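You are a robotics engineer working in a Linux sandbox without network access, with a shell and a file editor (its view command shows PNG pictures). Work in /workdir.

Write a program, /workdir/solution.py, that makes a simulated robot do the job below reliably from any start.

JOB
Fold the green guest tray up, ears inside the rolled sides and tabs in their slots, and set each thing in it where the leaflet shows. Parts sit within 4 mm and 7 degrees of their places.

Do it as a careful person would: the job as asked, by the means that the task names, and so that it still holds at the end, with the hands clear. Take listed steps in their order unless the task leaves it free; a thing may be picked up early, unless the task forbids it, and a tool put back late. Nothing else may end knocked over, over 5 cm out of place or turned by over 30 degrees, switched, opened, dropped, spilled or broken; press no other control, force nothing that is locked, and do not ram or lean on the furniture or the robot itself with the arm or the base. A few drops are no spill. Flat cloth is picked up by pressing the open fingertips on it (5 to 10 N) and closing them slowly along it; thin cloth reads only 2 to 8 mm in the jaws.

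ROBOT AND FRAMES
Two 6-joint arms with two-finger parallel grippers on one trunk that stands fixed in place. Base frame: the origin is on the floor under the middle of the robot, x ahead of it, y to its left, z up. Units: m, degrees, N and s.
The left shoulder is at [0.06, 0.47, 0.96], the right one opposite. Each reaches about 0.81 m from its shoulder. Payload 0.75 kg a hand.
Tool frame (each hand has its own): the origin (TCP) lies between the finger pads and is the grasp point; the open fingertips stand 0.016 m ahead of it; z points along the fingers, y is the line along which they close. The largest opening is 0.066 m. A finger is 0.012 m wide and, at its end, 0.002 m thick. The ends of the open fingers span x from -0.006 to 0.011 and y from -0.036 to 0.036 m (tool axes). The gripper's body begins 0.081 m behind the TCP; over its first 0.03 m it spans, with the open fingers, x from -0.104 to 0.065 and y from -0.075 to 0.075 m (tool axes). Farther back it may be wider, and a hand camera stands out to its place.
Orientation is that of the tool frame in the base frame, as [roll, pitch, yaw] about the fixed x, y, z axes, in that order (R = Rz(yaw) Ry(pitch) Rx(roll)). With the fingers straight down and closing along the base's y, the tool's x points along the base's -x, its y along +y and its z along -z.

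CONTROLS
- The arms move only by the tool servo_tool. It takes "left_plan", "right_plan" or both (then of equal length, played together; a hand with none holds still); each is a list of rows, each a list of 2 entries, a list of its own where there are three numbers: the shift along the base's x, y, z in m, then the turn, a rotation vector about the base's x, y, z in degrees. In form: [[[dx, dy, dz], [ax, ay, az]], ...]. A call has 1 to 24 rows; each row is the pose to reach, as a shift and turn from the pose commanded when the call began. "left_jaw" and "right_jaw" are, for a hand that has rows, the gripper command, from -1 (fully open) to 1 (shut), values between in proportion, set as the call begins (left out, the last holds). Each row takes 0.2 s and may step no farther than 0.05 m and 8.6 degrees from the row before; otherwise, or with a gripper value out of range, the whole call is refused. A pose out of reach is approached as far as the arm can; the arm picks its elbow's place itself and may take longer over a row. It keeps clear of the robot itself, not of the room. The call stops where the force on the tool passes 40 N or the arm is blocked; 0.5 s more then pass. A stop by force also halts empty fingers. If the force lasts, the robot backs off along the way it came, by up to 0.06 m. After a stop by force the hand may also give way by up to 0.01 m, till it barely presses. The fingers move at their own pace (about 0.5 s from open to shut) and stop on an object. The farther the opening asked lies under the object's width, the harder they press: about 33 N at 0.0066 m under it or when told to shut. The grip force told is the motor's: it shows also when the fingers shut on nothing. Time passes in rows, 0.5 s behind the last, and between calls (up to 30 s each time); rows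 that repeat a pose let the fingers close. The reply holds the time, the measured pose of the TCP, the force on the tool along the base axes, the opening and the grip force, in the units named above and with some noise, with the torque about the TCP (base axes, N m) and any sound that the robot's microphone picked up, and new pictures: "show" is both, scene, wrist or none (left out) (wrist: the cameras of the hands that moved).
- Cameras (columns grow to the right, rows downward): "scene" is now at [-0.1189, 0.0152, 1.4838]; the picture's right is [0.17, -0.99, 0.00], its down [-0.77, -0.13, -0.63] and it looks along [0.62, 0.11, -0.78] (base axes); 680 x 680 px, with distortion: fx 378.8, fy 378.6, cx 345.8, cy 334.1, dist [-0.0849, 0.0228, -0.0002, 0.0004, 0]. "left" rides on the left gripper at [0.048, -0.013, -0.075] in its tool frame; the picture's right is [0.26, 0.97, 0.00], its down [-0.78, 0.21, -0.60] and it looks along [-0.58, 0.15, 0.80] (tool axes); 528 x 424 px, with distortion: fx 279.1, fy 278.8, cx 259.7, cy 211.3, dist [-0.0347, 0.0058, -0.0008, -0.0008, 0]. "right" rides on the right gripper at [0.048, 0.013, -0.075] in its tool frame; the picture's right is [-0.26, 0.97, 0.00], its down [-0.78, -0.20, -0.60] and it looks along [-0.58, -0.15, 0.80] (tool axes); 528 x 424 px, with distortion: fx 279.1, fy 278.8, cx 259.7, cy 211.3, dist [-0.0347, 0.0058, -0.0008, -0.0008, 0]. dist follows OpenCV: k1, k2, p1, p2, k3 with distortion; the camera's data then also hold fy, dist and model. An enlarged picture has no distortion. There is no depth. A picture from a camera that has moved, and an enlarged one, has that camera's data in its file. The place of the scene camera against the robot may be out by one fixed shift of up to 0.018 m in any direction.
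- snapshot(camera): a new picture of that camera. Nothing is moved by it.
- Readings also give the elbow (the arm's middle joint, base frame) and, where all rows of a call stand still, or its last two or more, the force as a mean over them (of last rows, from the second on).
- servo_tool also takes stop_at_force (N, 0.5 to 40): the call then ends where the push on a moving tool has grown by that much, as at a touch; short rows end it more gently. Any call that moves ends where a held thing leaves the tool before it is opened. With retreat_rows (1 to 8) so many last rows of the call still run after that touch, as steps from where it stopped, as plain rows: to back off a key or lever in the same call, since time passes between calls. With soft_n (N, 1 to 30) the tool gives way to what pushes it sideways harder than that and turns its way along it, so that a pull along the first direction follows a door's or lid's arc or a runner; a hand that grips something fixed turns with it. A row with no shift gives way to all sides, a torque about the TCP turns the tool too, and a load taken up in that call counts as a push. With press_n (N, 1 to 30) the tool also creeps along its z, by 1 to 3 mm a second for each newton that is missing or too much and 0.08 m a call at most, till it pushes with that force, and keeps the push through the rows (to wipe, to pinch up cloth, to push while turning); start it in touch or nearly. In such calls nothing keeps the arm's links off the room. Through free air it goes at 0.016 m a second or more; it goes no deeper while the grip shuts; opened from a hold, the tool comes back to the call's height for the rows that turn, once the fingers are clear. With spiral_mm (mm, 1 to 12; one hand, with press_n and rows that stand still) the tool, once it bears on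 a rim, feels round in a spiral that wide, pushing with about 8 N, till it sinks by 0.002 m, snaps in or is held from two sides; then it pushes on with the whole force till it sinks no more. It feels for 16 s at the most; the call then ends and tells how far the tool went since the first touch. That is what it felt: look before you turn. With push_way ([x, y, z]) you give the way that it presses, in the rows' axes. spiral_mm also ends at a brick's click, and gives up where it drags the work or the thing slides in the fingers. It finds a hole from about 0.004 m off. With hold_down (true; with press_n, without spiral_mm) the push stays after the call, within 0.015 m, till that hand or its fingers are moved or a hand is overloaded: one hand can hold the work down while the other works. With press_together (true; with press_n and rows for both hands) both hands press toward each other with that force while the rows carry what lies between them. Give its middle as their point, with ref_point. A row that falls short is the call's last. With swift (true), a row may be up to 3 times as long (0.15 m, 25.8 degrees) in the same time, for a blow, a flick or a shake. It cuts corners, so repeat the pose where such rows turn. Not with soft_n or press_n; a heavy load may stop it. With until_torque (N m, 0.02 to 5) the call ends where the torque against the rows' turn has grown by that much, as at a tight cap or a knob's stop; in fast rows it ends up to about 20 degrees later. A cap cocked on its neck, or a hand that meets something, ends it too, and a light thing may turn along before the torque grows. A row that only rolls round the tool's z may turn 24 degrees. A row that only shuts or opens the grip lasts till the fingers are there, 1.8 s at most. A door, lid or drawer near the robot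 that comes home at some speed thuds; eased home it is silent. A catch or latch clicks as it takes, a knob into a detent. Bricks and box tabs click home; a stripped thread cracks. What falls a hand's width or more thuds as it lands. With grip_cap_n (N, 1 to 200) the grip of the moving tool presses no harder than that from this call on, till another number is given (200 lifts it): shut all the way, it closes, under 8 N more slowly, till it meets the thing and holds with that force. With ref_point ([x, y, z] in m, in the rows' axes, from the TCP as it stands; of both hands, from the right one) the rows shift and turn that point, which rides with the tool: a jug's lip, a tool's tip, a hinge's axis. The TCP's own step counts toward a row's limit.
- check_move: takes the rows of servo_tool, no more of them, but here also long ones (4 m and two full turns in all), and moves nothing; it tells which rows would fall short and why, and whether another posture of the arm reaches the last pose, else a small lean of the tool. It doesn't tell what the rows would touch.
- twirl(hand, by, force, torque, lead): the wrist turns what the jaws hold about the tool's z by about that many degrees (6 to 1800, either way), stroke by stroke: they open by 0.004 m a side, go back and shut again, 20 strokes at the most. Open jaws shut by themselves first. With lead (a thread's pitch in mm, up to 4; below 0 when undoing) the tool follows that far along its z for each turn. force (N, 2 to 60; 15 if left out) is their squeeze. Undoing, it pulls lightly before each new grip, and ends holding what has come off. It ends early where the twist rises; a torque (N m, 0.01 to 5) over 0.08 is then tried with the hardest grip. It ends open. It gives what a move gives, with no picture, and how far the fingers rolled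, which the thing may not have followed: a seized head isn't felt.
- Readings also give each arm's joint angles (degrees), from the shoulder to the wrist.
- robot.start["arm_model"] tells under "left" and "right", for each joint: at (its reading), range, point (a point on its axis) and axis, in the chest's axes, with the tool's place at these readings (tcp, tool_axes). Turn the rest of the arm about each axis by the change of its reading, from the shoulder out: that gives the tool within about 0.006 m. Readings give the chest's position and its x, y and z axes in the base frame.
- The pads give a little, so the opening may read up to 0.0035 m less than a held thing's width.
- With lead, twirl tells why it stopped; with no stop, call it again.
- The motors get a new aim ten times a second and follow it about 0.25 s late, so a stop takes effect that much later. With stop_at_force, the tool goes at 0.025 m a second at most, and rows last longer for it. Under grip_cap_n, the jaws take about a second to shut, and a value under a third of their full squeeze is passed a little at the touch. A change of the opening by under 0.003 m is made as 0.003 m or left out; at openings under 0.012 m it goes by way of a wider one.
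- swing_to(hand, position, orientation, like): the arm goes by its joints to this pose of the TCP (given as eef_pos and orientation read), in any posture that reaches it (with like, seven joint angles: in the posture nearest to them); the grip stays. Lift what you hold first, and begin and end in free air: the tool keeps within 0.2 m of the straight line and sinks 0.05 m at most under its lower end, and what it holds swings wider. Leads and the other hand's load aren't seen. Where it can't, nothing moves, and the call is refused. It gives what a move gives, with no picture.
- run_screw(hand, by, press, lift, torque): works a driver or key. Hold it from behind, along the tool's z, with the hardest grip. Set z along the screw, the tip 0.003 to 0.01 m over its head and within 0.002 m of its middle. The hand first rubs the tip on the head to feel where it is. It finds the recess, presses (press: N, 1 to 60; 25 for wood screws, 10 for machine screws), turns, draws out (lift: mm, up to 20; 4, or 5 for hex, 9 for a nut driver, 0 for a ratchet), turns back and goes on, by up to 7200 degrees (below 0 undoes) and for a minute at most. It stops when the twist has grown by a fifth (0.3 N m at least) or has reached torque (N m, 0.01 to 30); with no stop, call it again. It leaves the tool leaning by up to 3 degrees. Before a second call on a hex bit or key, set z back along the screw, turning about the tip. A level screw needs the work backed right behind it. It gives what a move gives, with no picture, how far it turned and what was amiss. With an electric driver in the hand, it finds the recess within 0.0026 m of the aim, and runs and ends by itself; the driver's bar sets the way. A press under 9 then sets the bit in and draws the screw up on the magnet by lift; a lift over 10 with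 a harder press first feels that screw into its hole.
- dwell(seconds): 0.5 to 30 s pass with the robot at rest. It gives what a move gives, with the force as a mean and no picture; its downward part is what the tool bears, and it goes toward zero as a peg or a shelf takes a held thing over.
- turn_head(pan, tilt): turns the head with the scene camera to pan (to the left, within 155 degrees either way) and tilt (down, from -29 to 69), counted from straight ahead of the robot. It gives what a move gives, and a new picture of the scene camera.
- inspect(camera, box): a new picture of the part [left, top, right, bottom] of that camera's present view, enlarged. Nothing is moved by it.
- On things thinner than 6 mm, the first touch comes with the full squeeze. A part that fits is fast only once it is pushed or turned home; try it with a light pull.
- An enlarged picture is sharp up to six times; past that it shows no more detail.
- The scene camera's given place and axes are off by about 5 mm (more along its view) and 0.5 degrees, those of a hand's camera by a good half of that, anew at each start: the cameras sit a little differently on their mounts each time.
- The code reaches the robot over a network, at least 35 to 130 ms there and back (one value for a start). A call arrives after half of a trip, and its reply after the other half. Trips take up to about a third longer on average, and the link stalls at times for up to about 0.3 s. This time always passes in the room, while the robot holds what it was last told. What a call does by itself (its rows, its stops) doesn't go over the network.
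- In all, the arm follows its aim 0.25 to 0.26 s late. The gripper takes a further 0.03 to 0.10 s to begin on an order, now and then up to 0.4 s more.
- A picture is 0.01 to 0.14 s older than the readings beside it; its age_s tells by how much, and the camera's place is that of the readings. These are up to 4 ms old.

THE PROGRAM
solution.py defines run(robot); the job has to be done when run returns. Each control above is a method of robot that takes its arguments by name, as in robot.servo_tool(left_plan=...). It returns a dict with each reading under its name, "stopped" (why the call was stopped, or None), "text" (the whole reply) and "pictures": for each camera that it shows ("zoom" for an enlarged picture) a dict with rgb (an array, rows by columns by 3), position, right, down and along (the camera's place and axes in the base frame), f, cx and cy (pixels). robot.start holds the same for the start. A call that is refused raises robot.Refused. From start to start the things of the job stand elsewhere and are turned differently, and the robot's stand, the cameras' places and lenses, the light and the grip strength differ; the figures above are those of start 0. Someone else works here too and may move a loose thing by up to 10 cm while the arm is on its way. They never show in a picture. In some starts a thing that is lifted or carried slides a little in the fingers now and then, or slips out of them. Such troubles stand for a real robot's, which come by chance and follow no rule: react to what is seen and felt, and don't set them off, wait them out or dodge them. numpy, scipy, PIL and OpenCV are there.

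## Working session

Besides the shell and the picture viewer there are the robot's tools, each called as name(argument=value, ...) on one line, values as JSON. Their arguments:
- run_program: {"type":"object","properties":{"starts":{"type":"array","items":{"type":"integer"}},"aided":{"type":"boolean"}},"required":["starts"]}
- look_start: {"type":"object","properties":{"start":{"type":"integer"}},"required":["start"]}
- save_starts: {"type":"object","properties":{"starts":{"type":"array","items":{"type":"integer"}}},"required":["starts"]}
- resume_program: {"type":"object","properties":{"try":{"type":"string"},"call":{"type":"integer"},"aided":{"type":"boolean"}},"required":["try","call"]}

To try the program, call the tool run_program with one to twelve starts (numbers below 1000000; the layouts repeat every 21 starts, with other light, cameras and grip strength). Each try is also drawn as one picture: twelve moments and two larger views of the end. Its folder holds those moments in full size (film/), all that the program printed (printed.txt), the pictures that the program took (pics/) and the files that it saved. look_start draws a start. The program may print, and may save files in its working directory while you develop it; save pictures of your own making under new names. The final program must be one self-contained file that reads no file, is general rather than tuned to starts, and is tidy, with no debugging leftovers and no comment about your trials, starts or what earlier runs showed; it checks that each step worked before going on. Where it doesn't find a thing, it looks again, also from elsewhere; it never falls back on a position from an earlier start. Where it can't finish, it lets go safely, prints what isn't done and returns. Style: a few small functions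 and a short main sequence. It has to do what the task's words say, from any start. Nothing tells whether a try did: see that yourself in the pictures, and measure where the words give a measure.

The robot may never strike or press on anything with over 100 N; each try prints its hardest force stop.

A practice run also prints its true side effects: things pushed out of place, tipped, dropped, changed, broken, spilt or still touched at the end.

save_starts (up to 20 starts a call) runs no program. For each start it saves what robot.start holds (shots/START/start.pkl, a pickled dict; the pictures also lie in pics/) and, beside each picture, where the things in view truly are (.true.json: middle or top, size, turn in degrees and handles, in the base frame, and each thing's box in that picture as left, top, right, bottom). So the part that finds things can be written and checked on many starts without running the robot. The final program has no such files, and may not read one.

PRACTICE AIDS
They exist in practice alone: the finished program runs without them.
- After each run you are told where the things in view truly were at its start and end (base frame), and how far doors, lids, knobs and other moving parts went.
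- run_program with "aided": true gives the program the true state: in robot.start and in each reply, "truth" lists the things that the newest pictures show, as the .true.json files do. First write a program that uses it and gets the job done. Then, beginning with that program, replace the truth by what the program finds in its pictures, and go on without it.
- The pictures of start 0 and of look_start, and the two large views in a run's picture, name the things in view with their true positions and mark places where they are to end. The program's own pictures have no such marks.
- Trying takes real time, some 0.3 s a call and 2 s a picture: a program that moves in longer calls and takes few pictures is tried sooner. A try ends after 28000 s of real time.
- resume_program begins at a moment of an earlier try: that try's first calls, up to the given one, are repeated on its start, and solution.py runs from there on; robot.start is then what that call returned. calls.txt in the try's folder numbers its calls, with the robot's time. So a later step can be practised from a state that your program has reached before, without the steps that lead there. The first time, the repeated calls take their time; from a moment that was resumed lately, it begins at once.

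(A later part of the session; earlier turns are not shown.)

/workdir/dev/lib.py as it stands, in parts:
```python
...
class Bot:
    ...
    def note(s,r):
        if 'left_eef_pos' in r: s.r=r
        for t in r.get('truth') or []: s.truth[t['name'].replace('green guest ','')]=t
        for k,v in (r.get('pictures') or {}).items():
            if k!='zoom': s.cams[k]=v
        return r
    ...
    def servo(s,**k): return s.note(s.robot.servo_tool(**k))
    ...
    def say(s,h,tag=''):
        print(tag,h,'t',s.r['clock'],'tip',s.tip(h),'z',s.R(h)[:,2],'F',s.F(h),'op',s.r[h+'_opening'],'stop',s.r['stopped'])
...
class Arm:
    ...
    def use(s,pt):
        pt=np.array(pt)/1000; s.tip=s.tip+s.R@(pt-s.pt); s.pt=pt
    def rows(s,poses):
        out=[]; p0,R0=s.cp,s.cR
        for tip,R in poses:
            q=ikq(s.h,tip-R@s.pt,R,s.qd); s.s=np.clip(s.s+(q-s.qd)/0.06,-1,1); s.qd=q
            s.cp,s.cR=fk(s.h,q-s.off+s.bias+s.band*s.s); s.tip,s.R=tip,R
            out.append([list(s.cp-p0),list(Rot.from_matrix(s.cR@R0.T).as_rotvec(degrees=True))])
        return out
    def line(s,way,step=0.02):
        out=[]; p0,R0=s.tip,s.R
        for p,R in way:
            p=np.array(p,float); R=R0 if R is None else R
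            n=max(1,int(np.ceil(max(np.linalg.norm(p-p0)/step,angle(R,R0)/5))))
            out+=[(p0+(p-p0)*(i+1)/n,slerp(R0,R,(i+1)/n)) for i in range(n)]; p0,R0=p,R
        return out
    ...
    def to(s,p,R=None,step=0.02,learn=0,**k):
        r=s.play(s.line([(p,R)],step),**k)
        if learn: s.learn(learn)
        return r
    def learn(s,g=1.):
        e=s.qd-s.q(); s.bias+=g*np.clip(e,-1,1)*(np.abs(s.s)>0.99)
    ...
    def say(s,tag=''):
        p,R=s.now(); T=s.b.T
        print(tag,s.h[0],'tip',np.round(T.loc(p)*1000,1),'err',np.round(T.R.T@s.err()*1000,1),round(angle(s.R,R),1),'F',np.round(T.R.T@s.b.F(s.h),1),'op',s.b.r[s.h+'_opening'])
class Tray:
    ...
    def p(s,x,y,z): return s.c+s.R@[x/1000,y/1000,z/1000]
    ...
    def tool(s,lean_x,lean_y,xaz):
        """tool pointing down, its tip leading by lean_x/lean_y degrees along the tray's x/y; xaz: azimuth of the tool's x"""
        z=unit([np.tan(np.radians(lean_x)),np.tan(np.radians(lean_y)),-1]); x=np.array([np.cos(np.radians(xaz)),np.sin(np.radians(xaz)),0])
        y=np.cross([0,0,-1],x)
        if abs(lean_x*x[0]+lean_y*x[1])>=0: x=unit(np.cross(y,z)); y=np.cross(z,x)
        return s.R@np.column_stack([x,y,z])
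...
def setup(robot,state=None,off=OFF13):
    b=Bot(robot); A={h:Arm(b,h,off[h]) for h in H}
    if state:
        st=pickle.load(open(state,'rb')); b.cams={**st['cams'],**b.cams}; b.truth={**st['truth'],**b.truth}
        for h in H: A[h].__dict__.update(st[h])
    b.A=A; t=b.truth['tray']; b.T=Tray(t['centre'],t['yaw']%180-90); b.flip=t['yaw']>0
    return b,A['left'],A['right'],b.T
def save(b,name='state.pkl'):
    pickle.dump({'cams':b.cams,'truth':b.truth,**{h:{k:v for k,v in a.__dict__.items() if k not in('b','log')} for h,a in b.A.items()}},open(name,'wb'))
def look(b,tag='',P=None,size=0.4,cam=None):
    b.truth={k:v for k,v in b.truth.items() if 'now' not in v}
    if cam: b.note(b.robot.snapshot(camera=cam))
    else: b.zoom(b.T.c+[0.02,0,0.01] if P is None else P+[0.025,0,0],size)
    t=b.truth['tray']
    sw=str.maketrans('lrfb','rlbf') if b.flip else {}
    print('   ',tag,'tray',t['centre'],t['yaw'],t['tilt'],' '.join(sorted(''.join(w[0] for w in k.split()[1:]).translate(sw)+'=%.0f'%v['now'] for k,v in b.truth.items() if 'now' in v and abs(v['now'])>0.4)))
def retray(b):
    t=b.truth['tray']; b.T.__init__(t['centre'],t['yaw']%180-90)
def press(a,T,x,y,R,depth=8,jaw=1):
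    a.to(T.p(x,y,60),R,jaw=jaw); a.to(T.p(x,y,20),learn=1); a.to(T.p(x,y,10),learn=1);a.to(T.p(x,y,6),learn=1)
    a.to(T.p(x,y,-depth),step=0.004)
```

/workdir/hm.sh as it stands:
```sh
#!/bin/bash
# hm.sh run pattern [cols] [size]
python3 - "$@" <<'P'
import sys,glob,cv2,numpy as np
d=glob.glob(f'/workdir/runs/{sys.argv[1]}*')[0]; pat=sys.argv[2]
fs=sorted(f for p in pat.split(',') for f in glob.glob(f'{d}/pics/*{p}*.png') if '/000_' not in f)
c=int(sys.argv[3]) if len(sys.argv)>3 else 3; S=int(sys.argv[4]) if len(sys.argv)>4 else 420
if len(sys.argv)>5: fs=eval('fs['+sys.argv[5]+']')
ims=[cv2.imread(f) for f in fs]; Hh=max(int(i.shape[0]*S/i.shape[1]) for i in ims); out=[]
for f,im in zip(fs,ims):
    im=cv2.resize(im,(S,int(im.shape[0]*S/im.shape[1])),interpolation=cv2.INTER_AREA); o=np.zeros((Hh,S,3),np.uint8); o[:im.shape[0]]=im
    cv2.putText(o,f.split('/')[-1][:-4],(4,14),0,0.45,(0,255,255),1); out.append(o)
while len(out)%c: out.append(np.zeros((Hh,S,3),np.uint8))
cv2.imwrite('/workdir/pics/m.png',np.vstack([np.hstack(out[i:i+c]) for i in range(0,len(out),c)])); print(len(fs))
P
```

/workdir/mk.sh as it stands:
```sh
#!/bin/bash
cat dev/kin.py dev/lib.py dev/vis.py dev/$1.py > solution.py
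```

```bash
cd /workdir && cat > dev/e8.py <<'E'
def run(robot):
    b,L,R,T=setup(robot)
    press(R,T,0,10,T.tool(0,35,-90),10); R.say()
    look(b); retray(b); L.use([0,34,16])
    L.to(T.p(0,215,50),T.tool(0,-25,180),jaw=-1); L.to(T.p(0,208,20),learn=1); L.to(T.p(0,204,10),learn=1)
    for y,z in ((201,6),(199,3),(197,1),(195,0),(192,0),(188,0),(185,0)):
        L.to(T.p(0,y,z),learn=1 if z>2 else 0); L.say()
    look(b,'touch',cam='left')
    def arc(a,r): return T.p(0,105+r*np.cos(np.radians(a)),r*np.sin(np.radians(a)))
    for a,r in ((5,79),(10,77),(15,75),(20,72),(30,68),(45,62)):
        L.to(arc(a,r),step=0.005); L.say(a); look(b,'held',cam='left')
    save(b)
E
./mk.sh e8
```

```text
(no output)
```

run_program(starts=[13], aided=true)

```text
start 13: the program ran to its end; ended at 27 s after 29 calls; force stops 0; side effects: guest is still touched; picture: runs/016_start13/film.png
truly, at the start (base frame, m): green guest tray middle [0.446, 0.026, 0.741], turned 92.0 degrees; mouthwash middle [0.43, -0.191, 0.776], turned -98.0 degrees; hand lotion middle [0.634, 0.318, 0.776], turned -48.0 degrees; guest soap middle [0.378, 0.306, 0.751], turned -73.0 degrees; cotton pad box middle [0.346, -0.195, 0.752], turned -174.0 degrees; lip balm tin middle [0.456, 0.304, 0.75], turned -111.0 degrees; green guest tray left back ear middle [0.374, -0.104, 0.741], turned to 0.0 degrees (shut 90.0, open 0.0); green guest tray right back ear middle [0.366, 0.151, 0.741], turned to 0.0 degrees (shut 90.0, open 0.0); green guest tray left outer wall middle [0.45, -0.101, 0.741], turned to 0.0 degrees (shut 90.0, open 0.0); green guest tray right inner wall middle [0.44, 0.199, 0.741], turned to -0.0 degrees (shut 90.0, open 0.0); green guest tray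 left wall top middle [0.451, -0.124, 0.741], turned to -0.0 degrees (shut 90.0, open 0.0); green guest tray right wall top middle [0.441, 0.176, 0.741], turned to -0.0 degrees (shut 90.0, open 0.0); green guest tray back wall middle [0.369, 0.023, 0.741], turned to -0.0 degrees (shut 90.0, open 0.0); green guest tray left inner wall middle [0.451, -0.147, 0.741], turned to -0.0 degrees (shut 90.0, open 0.0); green guest tray right outer wall middle [0.442, 0.153, 0.741], turned to 0.0 degrees (shut 90.0, open 0.0); green guest tray right front ear middle [0.517, 0.156, 0.741], turned to 0.0 degrees (shut 90.0, open 0.0)
truly, at the end (base frame, m): green guest tray middle [0.45, 0.031, 0.741], turned 92.0 degrees; mouthwash middle [0.43, -0.191, 0.776], turned -98.0 degrees; hand lotion middle [0.634, 0.318, 0.776], turned -48.0 degrees; guest soap middle [0.378, 0.306, 0.751], turned -73.0 degrees; cotton pad box middle [0.346, -0.195, 0.752], turned -174.0 degrees; lip balm tin middle [0.456, 0.304, 0.75], turned -111.0 degrees; green guest tray right outer wall middle [0.447, 0.158, 0.741], turned to 0.0 degrees (shut 90.0, open 0.0); green guest tray right wall top middle [0.446, 0.181, 0.741], turned to -0.0 degrees (shut 90.0, open 0.0); green guest tray back wall middle [0.373, 0.029, 0.741], turned to 0.0 degrees (shut 90.0, open 0.0); green guest tray front wall middle [0.527, 0.033, 0.741], turned to 0.2 degrees (shut 90.0, open 0.0); green guest tray right inner wall middle [0.445, 0.204, 0.741], turned to 0.0 degrees (shut 90.0, open 0.0); green guest tray right front ear middle [0.522, 0.16, 0.741], turned to 0.0 degrees (shut 90.0, open 0.0); green guest tray right back ear middle [0.371, 0.156, 0.741], turned to 0.0 degrees (shut 90.0, open 0.0); green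 guest tray left outer wall middle [0.454, -0.096, 0.741], turned to 0.0 degrees (shut 90.0, open 0.0); green guest tray left back ear middle [0.378, -0.099, 0.741], turned to 0.0 degrees (shut 90.0, open 0.0); green guest tray left front ear middle [0.529, -0.095, 0.741], turned to 0.0 degrees (shut 90.0, open 0.0)
truly, parts that move: green guest tray left back ear turns from 90 (shut) to 0 (open) degrees: 0 at the start, 0 to 0 on the way, 0 at the end; green guest tray right back ear turns from 90 (shut) to 0 (open) degrees: 0 at the start, 0 to 0 on the way, 0 at the end; green guest tray left outer wall turns from 90 (shut) to 0 (open) degrees: 0 at the start, 0 to 0 on the way, 0 at the end; green guest tray right inner wall turns from 90 (shut) to 0 (open) degrees: -0 at the start, -0 to -0 on the way, 0 at the end; green guest tray left wall top turns from 90 (shut) to 0 (open) degrees: -0 at the start, -0 to -0 on the way, -0 at the end; green guest tray right wall top turns from 90 (shut) to 0 (open) degrees: -0 at the start, -0 to -0 on the way, -0 at the end; green guest tray back wall turns from 90 (shut) to 0 (open) degrees: -0 at the start, -0 to -0 on the way, 0 at the end; green guest tray left inner wall turns from 90 (shut) to 0 (open) degrees: -0 at the start, -0 to -0 on the way, -0 at the end
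 r tip [ 4.6 13.8  3.9] err [ 4.6  3.8 13.9] 1.4 F [-10.7  -9.3  14.7] op 0.0
     tray [0.449, 0.03, 0.741] 92.0 0 
 l tip [ -0.1 200.2   5.7] err [-0.1 -0.8 -0.3] 0.1 F [-4.8  2.4  2.7] op 0.0659
 l tip [ -0.4 198.5   3.2] err [-0.4 -0.5  0.2] 0.2 F [-5.3  3.2  3.6] op 0.0659
 l tip [ -0.7 197.5   0.8] err [-0.7  0.5 -0.2] 0.2 F [-4.8  2.9  3.8] op 0.0659
 l tip [  1.5 196.1   0.8] err [1.5 1.1 0.8] 0.6 F [-7.   3.2  2.4] op 0.0659
 l tip [  1.5 195.8   0.7] err [1.5 3.8 0.7] 0.5 F [-7.4  5.5  5.6] op 0.0659
 l tip [  2.  195.6   0.5] err [2.  7.6 0.5] 1.3 F [-12.1   9.4   9.1] op 0.0659
 l tip [  2.4 195.5   0.5] err [ 2.4 10.5  0.5] 1.4 F [-11.7  11.5  11.1] op 0.0659
    touch tray [0.45, 0.03, 0.741] 92.0 0 
5 l tip [ -1.8 183.7   5.6] err [-1.8  0.  -1.3] 0.6 F [-0.6  1.  -5.4] op 0.0659
    held tray [0.45, 0.03, 0.741] 92.0 0 
10 l tip [ -0.5 182.1  12.7] err [-0.5  1.2 -0.7] 0.7 F [-0.2  0.7 -5.5] op 0.0659
    held tray [0.45, 0.031, 0.741] 92.0 0 
15 l tip [ -0.4 179.7  17.9] err [-0.4  2.2 -1.5] 0.6 F [ 0.7 -0.6 -6.2] op 0.0659
    held tray [0.45, 0.031, 0.741] 92.0 0 
20 l tip [ -0.7 175.4  22.8] err [-0.7  2.8 -1.8] 0.4 F [ 0.6 -0.6 -5.2] op 0.0659
    held tray [0.45, 0.031, 0.741] 92.0 0 
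30 l tip [ -1.8 165.   33.2] err [-1.8  1.1 -0.8] 0.3 F [-0.8 -0.1 -5.4] op 0.0659
    held tray [0.45, 0.031, 0.741] 92.0 0 
45 l tip [  0.7 150.6  45.2] err [0.7 1.8 1.4] 0.3 F [-2.   2.  -3.4] op 0.0659
    held tray [0.45, 0.031, 0.741] 92.0 0
```

```bash
cd /workdir && ./hm.sh 016 left 2 528 :4
```

```text
4
```

View /workdir/pics/m.png

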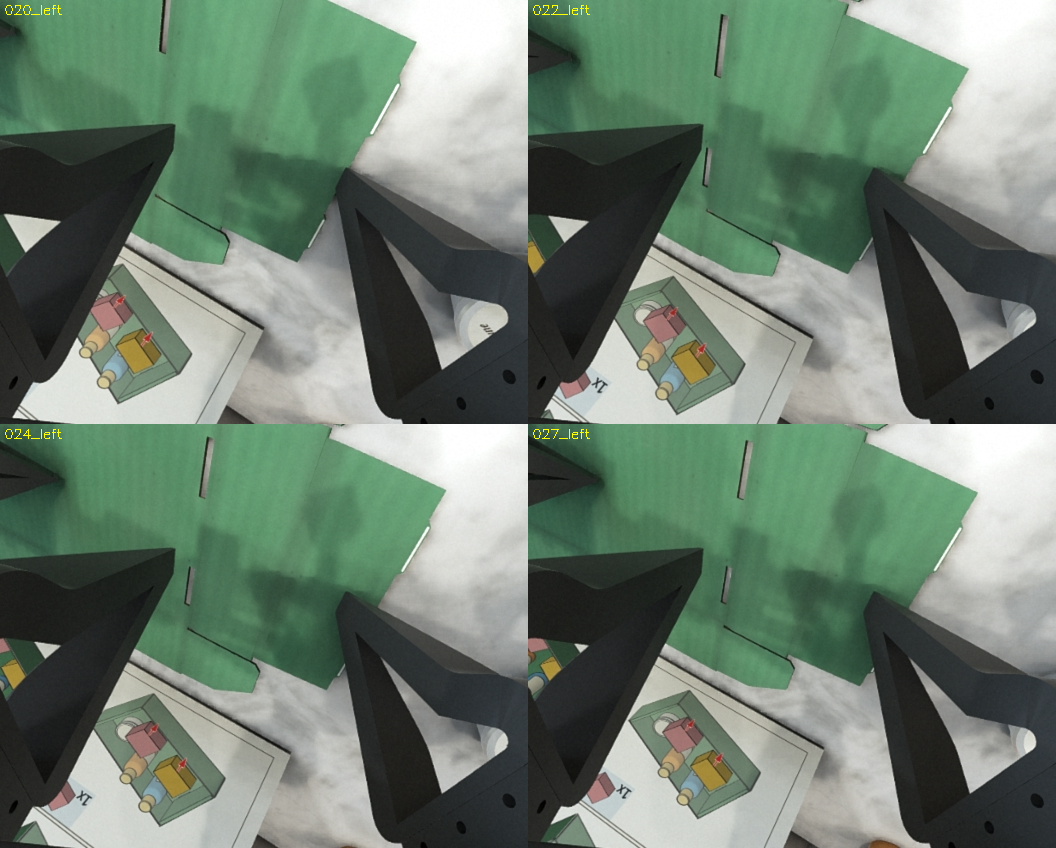

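```bash
cd /workdir && cat >> dev/lib.py <<'E'
def both(b,pl,pr,**k):
    n=max(len(pl),len(pr)); pl=pl+pl[-1:]*(n-len(pl)); pr=pr+pr[-1:]*(n-len(pr))
    for i in range(0,n,24):
        r=b.servo(left_plan=b.A['left'].rows(pl[i:i+24]),right_plan=b.A['right'].rows(pr[i:i+24]),**k)
        if r['stopped']: print('STOP both',r['stopped'])
def to2(b,pl,pr,Rl=None,Rr=None,step=0.02,learn=0,**k):
    L,R=b.A['left'],b.A['right']; both(b,L.line([(pl,Rl)],step),R.line([(pr,Rr)],step),**k)
    if learn: L.learn(learn); R.learn(learn)
E
cat > dev/e9.py <<'E'
def run(robot):
    b,L,R,T=setup(robot)
    to2(b,T.p(10,75,60),T.p(10,-75,60),T.tool(0,-25,90),T.tool(0,25,-90),left_jaw=1,right_jaw=1)
    for z in (20,10,6): to2(b,T.p(10,75,z),T.p(10,-75,z),learn=1)
    to2(b,T.p(10,75,-4),T.p(10,-75,-4),step=0.004); L.say(); R.say(); look(b)
    for x in (-10,-35,-70):
        to2(b,T.p(x,75,-4),T.p(x,-75,-4),step=0.008); L.say(); R.say(); look(b)
    to2(b,T.p(-68,75,40),T.p(-68,-75,40)); look(b); retray(b)
    save(b)
    y=30
    L.use([0,-34,16]); L.to(T.p(-125,y,60),T.tool(20,-10,90),jaw=-1)
    press(R,T,-20,-25,T.tool(0,40,-90),8); R.say(); look(b); retray(b)
    L.to(T.p(-115,y,0),learn=1); L.to(T.p(-112,y,-15),learn=1); L.say()
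    def arc(a,r=30): return T.p(-56-r*np.cos(np.radians(a)),y,r*np.sin(np.radians(a)))
    L.to(T.p(-98,y,-15)); L.say(); look(b,cam='left')
    for top in (-15,0,15,30,50):
        L.to(arc(top,34),step=0.004); L.say(top); look(b,'held',cam='left')
    save(b)
E
./mk.sh e9
```

```text
(no output)
```

run_program(starts=[13], aided=true)

```text
start 13: the program ran to its end; ended at 32 s after 35 calls; force stops 0; side effects: guest is still touched; guest back is still touched; picture: runs/017_start13/film.png
truly, at the start (base frame, m): green guest tray middle [0.446, 0.026, 0.741], turned 92.0 degrees; mouthwash middle [0.43, -0.191, 0.776], turned -98.0 degrees; hand lotion middle [0.634, 0.318, 0.776], turned -48.0 degrees; guest soap middle [0.378, 0.306, 0.751], turned -73.0 degrees; cotton pad box middle [0.346, -0.195, 0.752], turned -174.0 degrees; lip balm tin middle [0.456, 0.304, 0.75], turned -111.0 degrees; green guest tray left back ear middle [0.374, -0.104, 0.741], turned to 0.0 degrees (shut 90.0, open 0.0); green guest tray right back ear middle [0.366, 0.151, 0.741], turned to 0.0 degrees (shut 90.0, open 0.0); green guest tray left outer wall middle [0.45, -0.101, 0.741], turned to 0.0 degrees (shut 90.0, open 0.0); green guest tray right inner wall middle [0.44, 0.199, 0.741], turned to -0.0 degrees (shut 90.0, open 0.0); green guest tray left wall top middle [0.451, -0.124, 0.741], turned to -0.0 degrees (shut 90.0, open 0.0); green guest tray right wall top middle [0.441, 0.176, 0.741], turned to -0.0 degrees (shut 90.0, open 0.0); green guest tray back wall middle [0.369, 0.023, 0.741], turned to -0.0 degrees (shut 90.0, open 0.0); green guest tray left inner wall middle [0.451, -0.147, 0.741], turned to -0.0 degrees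 (shut 90.0, open 0.0); green guest tray right outer wall middle [0.442, 0.153, 0.741], turned to 0.0 degrees (shut 90.0, open 0.0); green guest tray right front ear middle [0.517, 0.156, 0.741], turned to 0.0 degrees (shut 90.0, open 0.0)
truly, at the end (base frame, m): green guest tray middle [0.4, 0.027, 0.741], turned 92.0 degrees; mouthwash middle [0.43, -0.191, 0.776], turned -98.0 degrees; hand lotion middle [0.634, 0.318, 0.776], turned -48.0 degrees; guest soap middle [0.378, 0.306, 0.751], turned -73.0 degrees; cotton pad box middle [0.344, -0.197, 0.752], turned -174.0 degrees; green guest tray back wall middle [0.325, 0.025, 0.751], turned to 27.2 degrees (shut 90.0, open 0.0); green guest tray left outer wall middle [0.404, -0.1, 0.741], turned to 0.4 degrees (shut 90.0, open 0.0); green guest tray right back ear middle [0.323, 0.153, 0.75], turned to 0.5 degrees (shut 90.0, open 0.0); green guest tray front wall middle [0.477, 0.029, 0.741], turned to 0.3 degrees (shut 90.0, open 0.0); green guest tray left back ear middle [0.331, -0.102, 0.75], turned to 0.6 degrees (shut 90.0, open 0.0); green guest tray left wall top middle [0.404, -0.123, 0.741], turned to -0.0 degrees (shut 90.0, open 0.0); green guest tray right outer wall middle [0.397, 0.154, 0.741], turned to 0.0 degrees (shut 90.0, open 0.0); green guest tray left front ear middle [0.479, -0.098, 0.741], turned to 0.6 degrees (shut 90.0, open 0.0); green guest tray left inner wall middle [0.405, -0.146, 0.741], turned to -0.1 degrees (shut 90.0, open 0.0); green guest tray right inner wall middle [0.395, 0.2, 0.741], turned to -0.0 degrees (shut 90.0, open 0.0); green guest tray right front ear middle [0.472, 0.157, 0.741], turned to 0.5 degrees (shut 90.0, open 0.0)
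truly, parts that move: green guest tray left back ear turns from 90 (shut) to 0 (open) degrees: 0 at the start, 0 to 0.6 on the way, 0.6 at the end; green guest tray right back ear turns from 90 (shut) to 0 (open) degrees: 0 at the start, 0 to 0.5 on the way, 0.5 at the end; green guest tray left outer wall turns from 90 (shut) to 0 (open) degrees: 0 at the start, 0 to 0.5 on the way, 0.4 at the end; green guest tray right inner wall turns from 90 (shut) to 0 (open) degrees: -0 at the start, -0 to -0 on the way, -0 at the end; green guest tray left wall top turns from 90 (shut) to 0 (open) degrees: -0 at the start, -0.1 to -0 on the way, -0 at the end; green guest tray right wall top turns from 90 (shut) to 0 (open) degrees: -0 at the start, -0.1 to -0 on the way, -0.1 at the end; green guest tray back wall turns from 90 (shut) to 0 (open) degrees: -0 at the start, -0 to 27.2 on the way, 27.2 at the end; green guest tray left inner wall turns from 90 (shut) to 0 (open) degrees: -0 at the start, -0.1 to -0 on the way, -0.1 at the end
 l tip [12.5 71.5  4.7] err [ 2.5 -3.5  8.7] 0.9 F [-9.7  9.3 14.2] op 0.0
 r tip [ 12.5 -73.1   2.2] err [2.5 1.9 6.2] 0.9 F [-7.5 -5.2  8.4] op 0.0
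     tray [0.447, 0.025, 0.741] 92.0 0 
 l tip [ 0.4 74.2  5.6] err [10.4 -0.8  9.6] 1.7 F [ 8.9 -4.3  1.9] op 0.0
 r tip [ -0.9 -76.    2.5] err [ 9.1 -1.   6.5] 1.3 F [10.1  3.9 -0.2] op 0.0
     tray [0.438, 0.025, 0.741] 92.0 0 
 l tip [-22.6  75.6   5.7] err [12.4  0.6  9.7] 2.0 F [ 9.6 -3.7  1.8] op 0.0
 r tip [-23.2 -77.5   2.8] err [11.8 -2.5  6.8] 1.5 F [10.9  4.5  1.2] op 0.0
     tray [0.421, 0.024, 0.741] 92.0 0 lbe=0 lfe=0 rbe=1 rfe=1
 l tip [-56.2  75.7   5.8] err [13.8  0.7  9.8] 2.0 F [ 7.6 -0.8  2.4] op 0.0
 r tip [-57.3 -77.    3.2] err [12.7 -2.   7.2] 1.3 F [8.  3.9 0.8] op 0.0
     tray [0.397, 0.024, 0.741] 92.0 0 lbe=0 lfe=0 rbe=1 rfe=1 row=0
     tray [0.395, 0.023, 0.741] 93.0 0 lbe=0 lfe=0 rfe=1
 r tip [-17.1 -20.7   5. ] err [ 2.9  4.3 13. ] 1.3 F [-9.4 -9.  18.1] op 0.0
     tray [0.397, 0.027, 0.741] 93.0 0 lfe=0 rbe=1 rfe=1
 l tip [-111.2   28.   -13.7] err [ 0.8 -2.   1.3] 0.2 F [-2.8  5.5  3.2] op 0.0659
 l tip [-98.6  31.  -16.3] err [-0.6  1.  -1.3] 0.1 F [-2.7  7.1  3. ] op 0.0659
     tray [0.397, 0.027, 0.741] 93.0 0 lfe=0 rbe=1 rfe=1
-15 l tip [-98.7  30.  -13.1] err [-9.9  0.  -4.3] 1.4 F [-3.7  2.7 -6. ] op 0.0659
    held tray [0.397, 0.027, 0.741] 93.0 0 lfe=0 rbe=1 rfe=1
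0 l tip [-98.9  29.3  -5.3] err [-8.9 -0.7 -5.3] 0.7 F [ 1.1 -7.9 -8.5] op 0.0659
    held tray [0.397, 0.027, 0.741] 93.0 0 lfe=0 rbe=1 rfe=1
15 l tip [-97.5  30.7   3. ] err [-8.6  0.7 -5.8] 1.3 F [-2.2 -0.6 -7.7] op 0.0659
    held tray [0.398, 0.027, 0.741] 92.0 0 fw=9 lfe=0 rbe=1 rfe=1
30 l tip [-96.1  31.    9.1] err [-10.7   1.   -7.9] 1.5 F [-2.7  0.6 -9.6] op 0.0659
    held tray [0.399, 0.027, 0.741] 92.0 0 fw=15 lfe=0 rbe=1 rfe=1
50 l tip [-91.8  31.1  17.4] err [-13.9   1.1  -8.7] 2.2 F [-5.3  2.8 -7.8] op 0.0659
    held tray [0.4, 0.027, 0.741] 92.0 0 fw=27 lfe=0 rbe=1 rfe=1
```

```bash
cd /workdir && cat runs/017*/printed.txt; ./hm.sh 017 left 3 420
```

```text
 l tip [12.5 71.5  4.7] err [ 2.5 -3.5  8.7] 0.9 F [-9.7  9.3 14.2] op 0.0
 r tip [ 12.5 -73.1   2.2] err [2.5 1.9 6.2] 0.9 F [-7.5 -5.2  8.4] op 0.0
     tray [0.447, 0.025, 0.741] 92.0 0 
 l tip [ 0.4 74.2  5.6] err [10.4 -0.8  9.6] 1.7 F [ 8.9 -4.3  1.9] op 0.0
 r tip [ -0.9 -76.    2.5] err [ 9.1 -1.   6.5] 1.3 F [10.1  3.9 -0.2] op 0.0
     tray [0.438, 0.025, 0.741] 92.0 0 
 l tip [-22.6  75.6   5.7] err [12.4  0.6  9.7] 2.0 F [ 9.6 -3.7  1.8] op 0.0
 r tip [-23.2 -77.5   2.8] err [11.8 -2.5  6.8] 1.5 F [10.9  4.5  1.2] op 0.0
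     tray [0.421, 0.024, 0.741] 92.0 0 lbe=0 lfe=0 rbe=1 rfe=1
 l tip [-56.2  75.7   5.8] err [13.8  0.7  9.8] 2.0 F [ 7.6 -0.8  2.4] op 0.0
 r tip [-57.3 -77.    3.2] err [12.7 -2.   7.2] 1.3 F [8.  3.9 0.8] op 0.0
     tray [0.397, 0.024, 0.741] 92.0 0 lbe=0 lfe=0 rbe=1 rfe=1 row=0
     tray [0.395, 0.023, 0.741] 93.0 0 lbe=0 lfe=0 rfe=1
 r tip [-17.1 -20.7   5. ] err [ 2.9  4.3 13. ] 1.3 F [-9.4 -9.  18.1] op 0.0
     tray [0.397, 0.027, 0.741] 93.0 0 lfe=0 rbe=1 rfe=1
 l tip [-111.2   28.   -13.7] err [ 0.8 -2.   1.3] 0.2 F [-2.8  5.5  3.2] op 0.0659
 l tip [-98.6  31.  -16.3] err [-0.6  1.  -1.3] 0.1 F [-2.7  7.1  3. ] op 0.0659
     tray [0.397, 0.027, 0.741] 93.0 0 lfe=0 rbe=1 rfe=1
-15 l tip [-98.7  30.  -13.1] err [-9.9  0.  -4.3] 1.4 F [-3.7  2.7 -6. ] op 0.0659
    held tray [0.397, 0.027, 0.741] 93.0 0 lfe=0 rbe=1 rfe=1
0 l tip [-98.9  29.3  -5.3] err [-8.9 -0.7 -5.3] 0.7 F [ 1.1 -7.9 -8.5] op 0.0659
    held tray [0.397, 0.027, 0.741] 93.0 0 lfe=0 rbe=1 rfe=1
15 l tip [-97.5  30.7   3. ] err [-8.6  0.7 -5.8] 1.3 F [-2.2 -0.6 -7.7] op 0.0659
    held tray [0.398, 0.027, 0.741] 92.0 0 fw=9 lfe=0 rbe=1 rfe=1
30 l tip [-96.1  31.    9.1] err [-10.7   1.   -7.9] 1.5 F [-2.7  0.6 -9.6] op 0.0659
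    held tray [0.399, 0.027, 0.741] 92.0 0 fw=15 lfe=0 rbe=1 rfe=1
50 l tip [-91.8  31.1  17.4] err [-13.9   1.1  -8.7] 2.2 F [-5.3  2.8 -7.8] op 0.0659
    held tray [0.4, 0.027, 0.741] 92.0 0 fw=27 lfe=0 rbe=1 rfe=1
6
```

View /workdir/pics/m.png

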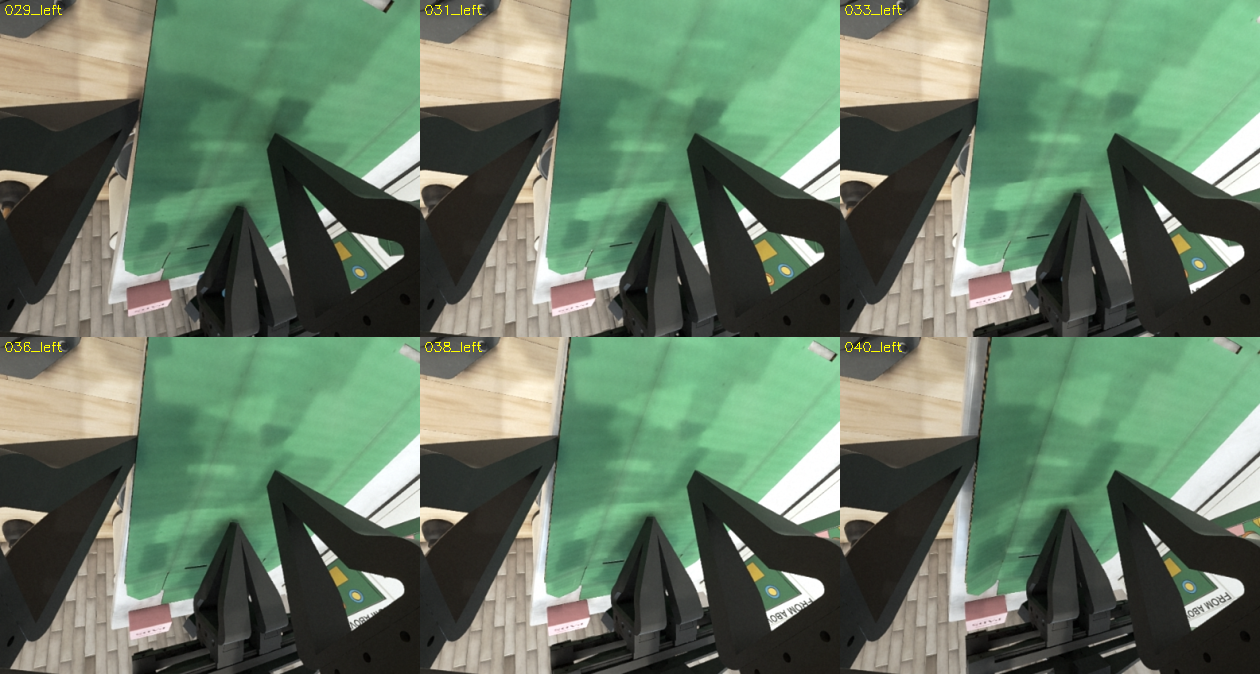

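```bash
cd /workdir && tail -5 runs/017*/calls.txt | cut -c1-200; ls runs/017*
```

```text
31 29.2 s snapshot
32 30.4 s servo_tool
33 30.6 s snapshot
34 31.8 s servo_tool
35 31.9 s snapshot
calls.txt
film
film.png
pics
printed.txt
solution.py
state.pkl
```

```bash
cd /workdir && cat > dev/e10.py <<'E'
def run(robot):
    b,L,R,T=setup(robot,'/workdir/runs/017_start13/state.pkl'); y=30
    def arc(a,r=30): return T.p(-56-r*np.cos(np.radians(a)),y,r*np.sin(np.radians(a)))
    L.to(T.p(-68,y,24)); L.say(); look(b,'held',cam='left')
    for x,z in ((-60,25),(-45,28),(-35,28),(-25,26),(-15,24)):
        L.to(T.p(x,y,z),step=0.01); L.say(); look(b,'held',cam='left')
        L.to(T.p(x-45,y,min(z,15) if x<-50 else z-5),step=0.01); L.say(); look(b,'free',cam='left')
    b.note(robot.dwell(seconds=10)); look(b,'free 10',cam='left')
    look(b)
    save(b)
E
./mk.sh e10
```

```text
(no output)
```

resume_program(try="017_start13", call=35, aided=true)

```text
start 13: the program ran to its end; ended at 61 s after 25 calls; force stops 0; side effects: guest is still touched; picture: runs/018_start13/film.png
truly, at the start (base frame, m): green guest tray middle [0.446, 0.026, 0.741], turned 92.0 degrees; mouthwash middle [0.43, -0.191, 0.776], turned -98.0 degrees; hand lotion middle [0.634, 0.318, 0.776], turned -48.0 degrees; guest soap middle [0.378, 0.306, 0.751], turned -73.0 degrees; cotton pad box middle [0.346, -0.195, 0.752], turned -174.0 degrees; lip balm tin middle [0.456, 0.304, 0.75], turned -111.0 degrees; green guest tray left back ear middle [0.374, -0.104, 0.741], turned to 0.0 degrees (shut 90.0, open 0.0); green guest tray right back ear middle [0.366, 0.151, 0.741], turned to 0.0 degrees (shut 90.0, open 0.0); green guest tray left outer wall middle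 [0.45, -0.101, 0.741], turned to 0.0 degrees (shut 90.0, open 0.0); green guest tray right inner wall middle [0.44, 0.199, 0.741], turned to -0.0 degrees (shut 90.0, open 0.0); green guest tray left wall top middle [0.451, -0.124, 0.741], turned to -0.0 degrees (shut 90.0, open 0.0); green guest tray right wall top middle [0.441, 0.176, 0.741], turned to -0.0 degrees (shut 90.0, open 0.0); green guest tray back wall middle [0.369, 0.023, 0.741], turned to -0.0 degrees (shut 90.0, open 0.0); green guest tray left inner wall middle [0.451, -0.147, 0.741], turned to -0.0 degrees (shut 90.0, open 0.0); green guest tray right outer wall middle [0.442, 0.153, 0.741], turned to 0.0 degrees (shut 90.0, open 0.0); green guest tray right front ear middle [0.517, 0.156, 0.741], turned to 0.0 degrees (shut 90.0, open 0.0)
truly, at the end (base frame, m): green guest tray middle [0.412, 0.023, 0.741], turned 89.0 degrees; mouthwash middle [0.43, -0.191, 0.776], turned -98.0 degrees; hand lotion middle [0.634, 0.318, 0.776], turned -48.0 degrees; guest soap middle [0.378, 0.306, 0.751], turned -73.0 degrees; cotton pad box middle [0.344, -0.197, 0.752], turned -174.0 degrees; lip balm tin middle [0.456, 0.304, 0.75], turned -111.0 degrees; green guest tray back wall middle [0.336, 0.024, 0.748], turned to 19.8 degrees (shut 90.0, open 0.0); green guest tray left outer wall middle [0.41, -0.104, 0.741], turned to 0.5 degrees (shut 90.0, open 0.0); green guest tray right back ear middle [0.339, 0.151, 0.748], turned to 0.5 degrees (shut 90.0, open 0.0); green guest tray front wall middle [0.489, 0.022, 0.741], turned to 0.6 degrees (shut 90.0, open 0.0); green guest tray left back ear middle [0.336, -0.104, 0.748], turned to 0.6 degrees (shut 90.0, open 0.0); green guest tray right outer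 wall middle [0.414, 0.15, 0.741], turned to 0.1 degrees (shut 90.0, open 0.0); green guest tray left wall top middle [0.41, -0.128, 0.741], turned to -0.0 degrees (shut 90.0, open 0.0); green guest tray right wall top middle [0.414, 0.173, 0.741], turned to -0.1 degrees (shut 90.0, open 0.0); green guest tray left front ear middle [0.486, -0.106, 0.741], turned to 0.5 degrees (shut 90.0, open 0.0); green guest tray left inner wall middle [0.41, -0.15, 0.742], turned to -0.1 degrees (shut 90.0, open 0.0)
truly, parts that move: green guest tray left back ear turns from 90 (shut) to 0 (open) degrees: 0 at the start, 0 to 0.6 on the way, 0.6 at the end; green guest tray right back ear turns from 90 (shut) to 0 (open) degrees: 0 at the start, 0 to 0.5 on the way, 0.5 at the end; green guest tray left outer wall turns from 90 (shut) to 0 (open) degrees: 0 at the start, 0 to 0.6 on the way, 0.5 at the end; green guest tray right inner wall turns from 90 (shut) to 0 (open) degrees: -0 at the start, -0 to -0 on the way, -0 at the end; green guest tray left wall top turns from 90 (shut) to 0 (open) degrees: -0 at the start, -0.1 to -0 on the way, -0 at the end; green guest tray right wall top turns from 90 (shut) to 0 (open) degrees: -0 at the start, -0.1 to -0 on the way, -0.1 at the end; green guest tray back wall turns from 90 (shut) to 0 (open) degrees: -0 at the start, -0 to 45.9 on the way, 19.8 at the end; green guest tray left inner wall turns from 90 (shut) to 0 (open) degrees: -0 at the start, -0.1 to -0 on the way, -0.1 at the end
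 l tip [-85.1  26.6  19.7] err [-17.1  -3.4  -4.3] 1.9 F [-9.5  8.3  3.8] op 0.0659
    held tray [0.406, 0.025, 0.741] 90.0 0 bw=1 fw=35 lfe=0 rbe=1 rfe=1 row=0
 l tip [-77.8  23.8  22.1] err [-17.8  -6.2  -2.9] 1.8 F [-9.7  6.8  2.1] op 0.0659
    held tray [0.407, 0.025, 0.741] 90.0 0 bw=1 fw=46 lfe=0 rbe=1 rfe=1 row=1
 l tip [-105.6   29.9   14.9] err [-0.6 -0.1 -0.1] 0.5 F [ 4.5 -7.9 -4.1] op 0.0659
    free tray [0.407, 0.025, 0.741] 89.0 0 bw=1 fw=20 lfe=0 rbe=1 rfe=1 row=1
 l tip [-54.9  27.3  26.6] err [-9.9 -2.7 -1.4] 2.3 F [-8.3  8.7  2.2] op 0.0659
    held tray [0.407, 0.025, 0.741] 89.0 0 bw=1 fw=20 lfe=0 rbe=1 rfe=1 row=1
 l tip [-90.6  31.2  21.6] err [-0.6  1.2 -1.4] 0.4 F [ 3.5 -7.3 -4.1] op 0.0659
    free tray [0.407, 0.025, 0.741] 89.0 0 bw=1 fw=20 lfe=0 rbe=1 rfe=1 row=1
 l tip [-49.5  25.1  26.5] err [-14.5  -4.9  -1.5] 3.9 F [-11.   10.6   2.6] op 0.0659
    held tray [0.407, 0.025, 0.741] 89.0 0 bw=1 fw=20 lfe=0 rbe=1 rfe=1 row=1
 l tip [-80.8  31.2  21.4] err [-0.8  1.2 -1.6] 0.5 F [ 4.4 -8.3 -3.8] op 0.0659
    free tray [0.408, 0.025, 0.741] 89.0 0 bw=1 fw=20 lfe=0 rbe=1 rfe=1 row=1
 l tip [-44.1  22.7  23.8] err [-19.1  -7.3  -2.2] 5.4 F [-12.9  12.2   2.3] op 0.0659
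    held tray [0.409, 0.024, 0.741] 89.0 0 bw=1 fw=20 lfe=0 rbe=1 rfe=1 row=0
 l tip [-70.3  31.1  19.3] err [-0.3  1.1 -1.7] 0.3 F [ 5.  -8.6 -4.1] op 0.0659
    free tray [0.41, 0.024, 0.741] 89.0 0 bw=1 fw=20 lfe=0 rbe=1 rfe=1 row=0
 l tip [-39.3  22.   22.3] err [-24.3  -8.   -1.7] 6.4 F [-12.6   7.7   2.3] op 0.0659
    held tray [0.412, 0.023, 0.741] 89.0 0 bw=1 fw=20 lfe=0 rbe=1 rfe=1 row=0
 l tip [-60.5  30.9  17.4] err [-0.5  0.9 -1.6] 0.4 F [ 4.8 -8.1 -4.2] op 0.0659
    free tray [0.412, 0.023, 0.741] 89.0 0 bw=1 fw=20 lfe=0 rbe=1 rfe=1 row=0
    free 10 tray [0.412, 0.023, 0.741] 89.0 0 bw=1 fw=20 lfe=0 rbe=0 rfe=1 row=0
     tray [0.412, 0.023, 0.741] 89.0 0 bw=1 fw=20 lfe=0 rbe=0 rfe=1 row=0
```

View /workdir/runs/018_start13/film.png

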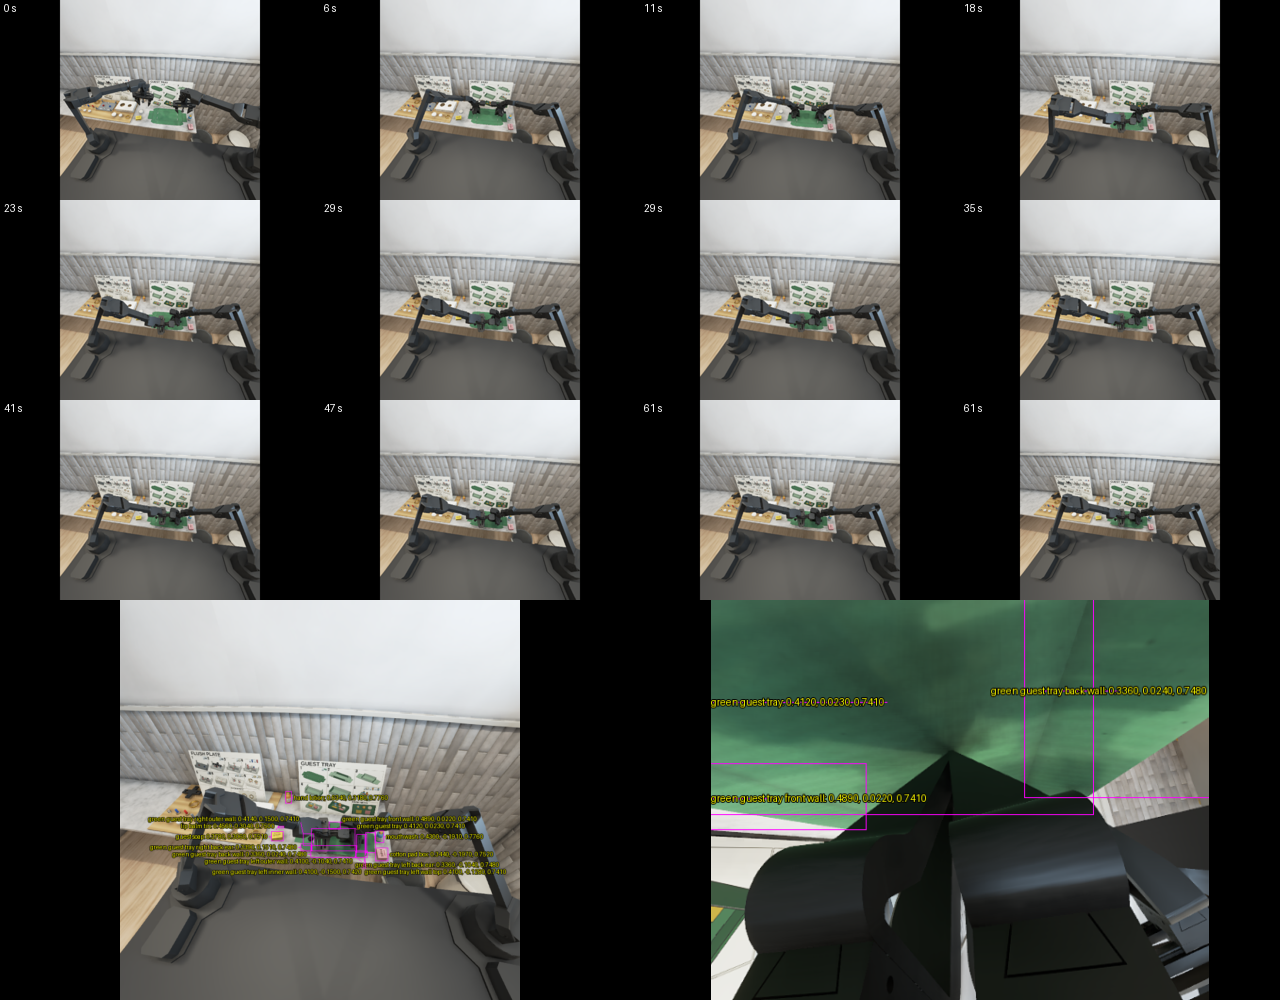

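```bash
cd /workdir && ls runs/004*/pics runs/005*/pics | grep png | tr '\n' ' '; cat dev/e1.py | head -40; ./hm.sh 004 zoom 3 450
```

```text
000_left.png 000_right.png 000_scene.png 009_zoom.png 012_zoom.png 028_left.png 031_zoom.png 033_zoom.png 034_left.png 000_left.png 000_right.png 000_scene.png 006_zoom.png 007_zoom.png 010_zoom.png 015_zoom.png 016_zoom.png 019_zoom.png def run(robot):
    b=Bot(robot); print(os.getcwd(), os.path.exists('/workdir/dev/lib.py'))
    b.go('right',[0.3,-0.25,0.95],jaw=1); b.say('right')
    R=frame([0,0,-1],[0,1,0])
    for i in range(3):
        b.go('left',[0.395,0.30,0.85],R,jaw=1); b.say('left')
    for i in range(3):
        b.go('left',[0.39,0.12,0.78],R,jaw=1); b.say('left')
    b.zoom([0.39,0.12,0.80],0.2)
    r=b.shift('left',[0,0,-0.06],n=12,stop_at_force=5); b.say('left'); print(r['text'])
    b.zoom([0.39,0.12,0.76],0.1)
    for i in range(5):
        r=b.shift('left',[0,0,-0.002],n=1,hold=2); b.say('left')
    for i in range(8):
        r=b.shift('left',[0,0,0.002],n=1,hold=2); b.say('left')
    b.note(robot.snapshot(camera='left'))
    b.go('left',[0.39,0.12,0.78],frame([0,0,-1],[1,0,0]),jaw=1); b.say('left')
    b.zoom([0.39,0.12,0.80],0.2)
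    b.go('left',[0.39,0.12,0.78],frame([0,0,-1],[0,1,0]),jaw=-1); b.say('left')
    b.zoom([0.39,0.12,0.80],0.2)
    b.note(robot.snapshot(camera='left'))
    b.angles()
4
```

View /workdir/pics/m.png

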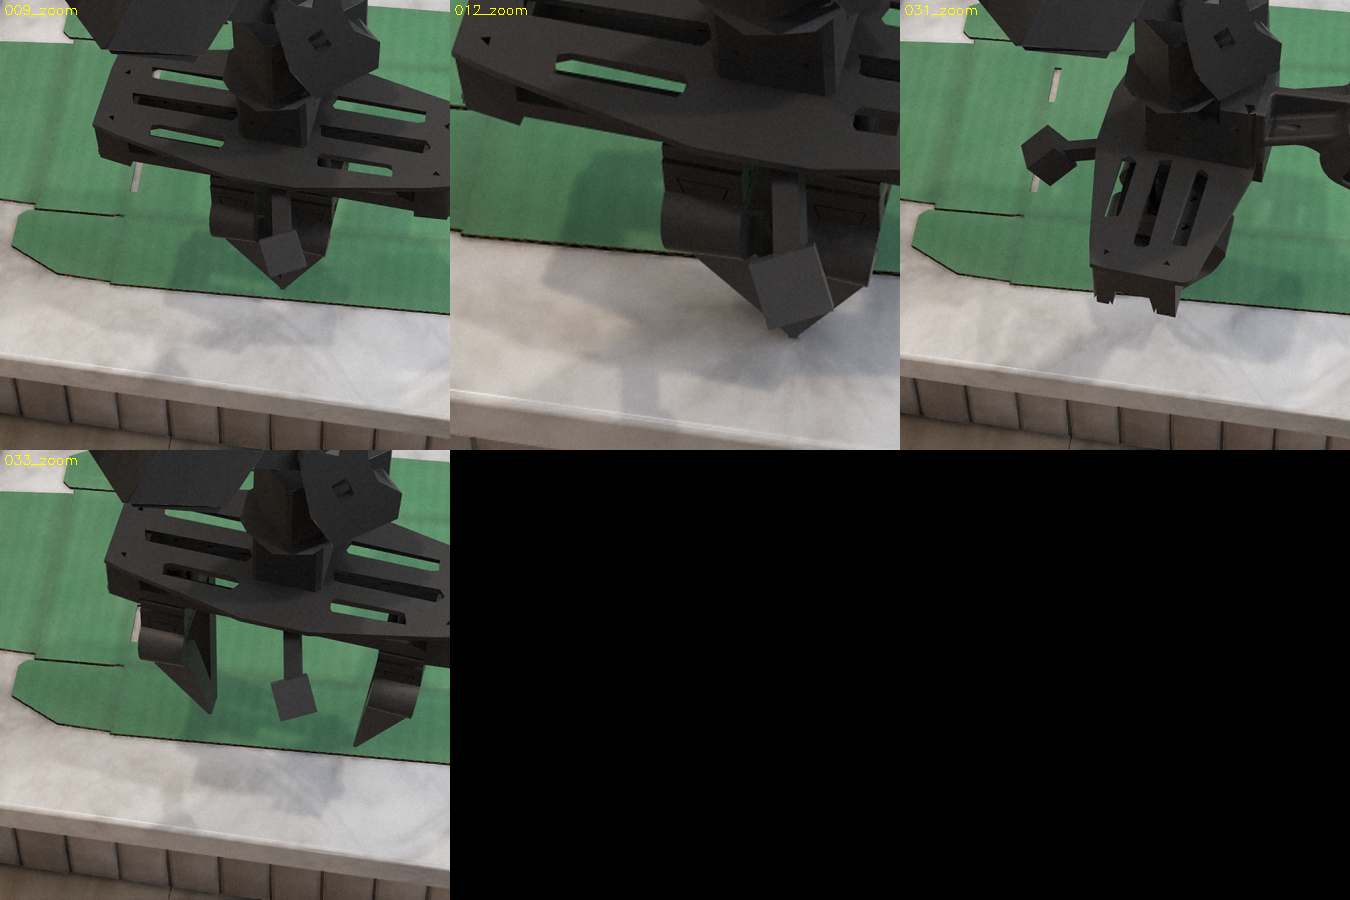

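```bash
cd /workdir && cat dev/e2.py; ./hm.sh 005 zoom 3 450; cat runs/005*/printed.txt | cut -c1-200; cat runs/005*/pics/006_zoom.json
```

```text
def run(robot):
    b=Bot(robot)
    b.go('right',[0.3,-0.25,0.95],jaw=1)
    C=b.cams['scene']['position']; P=np.array([0.33,0.1,1.08]); v=unit(P-C)
    z=unit(np.cross(v,[0,0,-1])); z=z*np.sign(-z[1]); print(z)
    out=[]
    R=frame(z,np.cross(z,v))
    print(R)
    for it in range(3): b.go('left',P,R,jaw=1)
    b.say('left')
    out.append((b.zoom(P-0.08*z,0.25),b.r)); out.append((b.zoom(P-0.03*z,0.09),b.r))
    b.go('left',P,R,jaw=-1); b.go('left',P,R)
    out.append((b.zoom(P-0.05*z,0.15),b.r))
    R=rv(z,-90)@R
    for it in range(3): b.go('left',P,R,jaw=1)
    b.say('left')
    out.append((b.zoom(P-0.08*z,0.25),b.r)); out.append((b.zoom(P-0.03*z,0.09),b.r))
    R=rv(z,45)@R
    for it in range(2): b.go('left',P,R,jaw=-1)
    out.append((b.zoom(P-0.04*z,0.13),b.r))
    pickle.dump(out,open('out.pkl','wb'))
6
[ 0.1856 -0.9826 -0.    ]
[[ 0.7362  0.6508  0.1856]
 [ 0.1391  0.1229 -0.9826]
 [-0.6623  0.7493 -0.    ]]
 left t 7.8 tip [0.3364 0.1127 1.0783] z [ 0.265  -0.9604 -0.0862] F [-5.4  3.3  0.6] op 0.0 stop None
 left t 14.3 tip [0.3298 0.0995 1.0806] z [ 0.1827 -0.9832  0.0058] F [-0.6 -2.3  4.3] op 0.0 stop None
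{"position": [-0.1189, 0.0152, 1.4838], "right": [0.1702, -0.9854, 0.0], "down": [-0.7677, -0.1326, -0.627], "along": [0.6178, 0.1067, -0.7791], "f": 1595.6, "cx": 578.8, "cy": 616.5, "age_s": 0.083}
```

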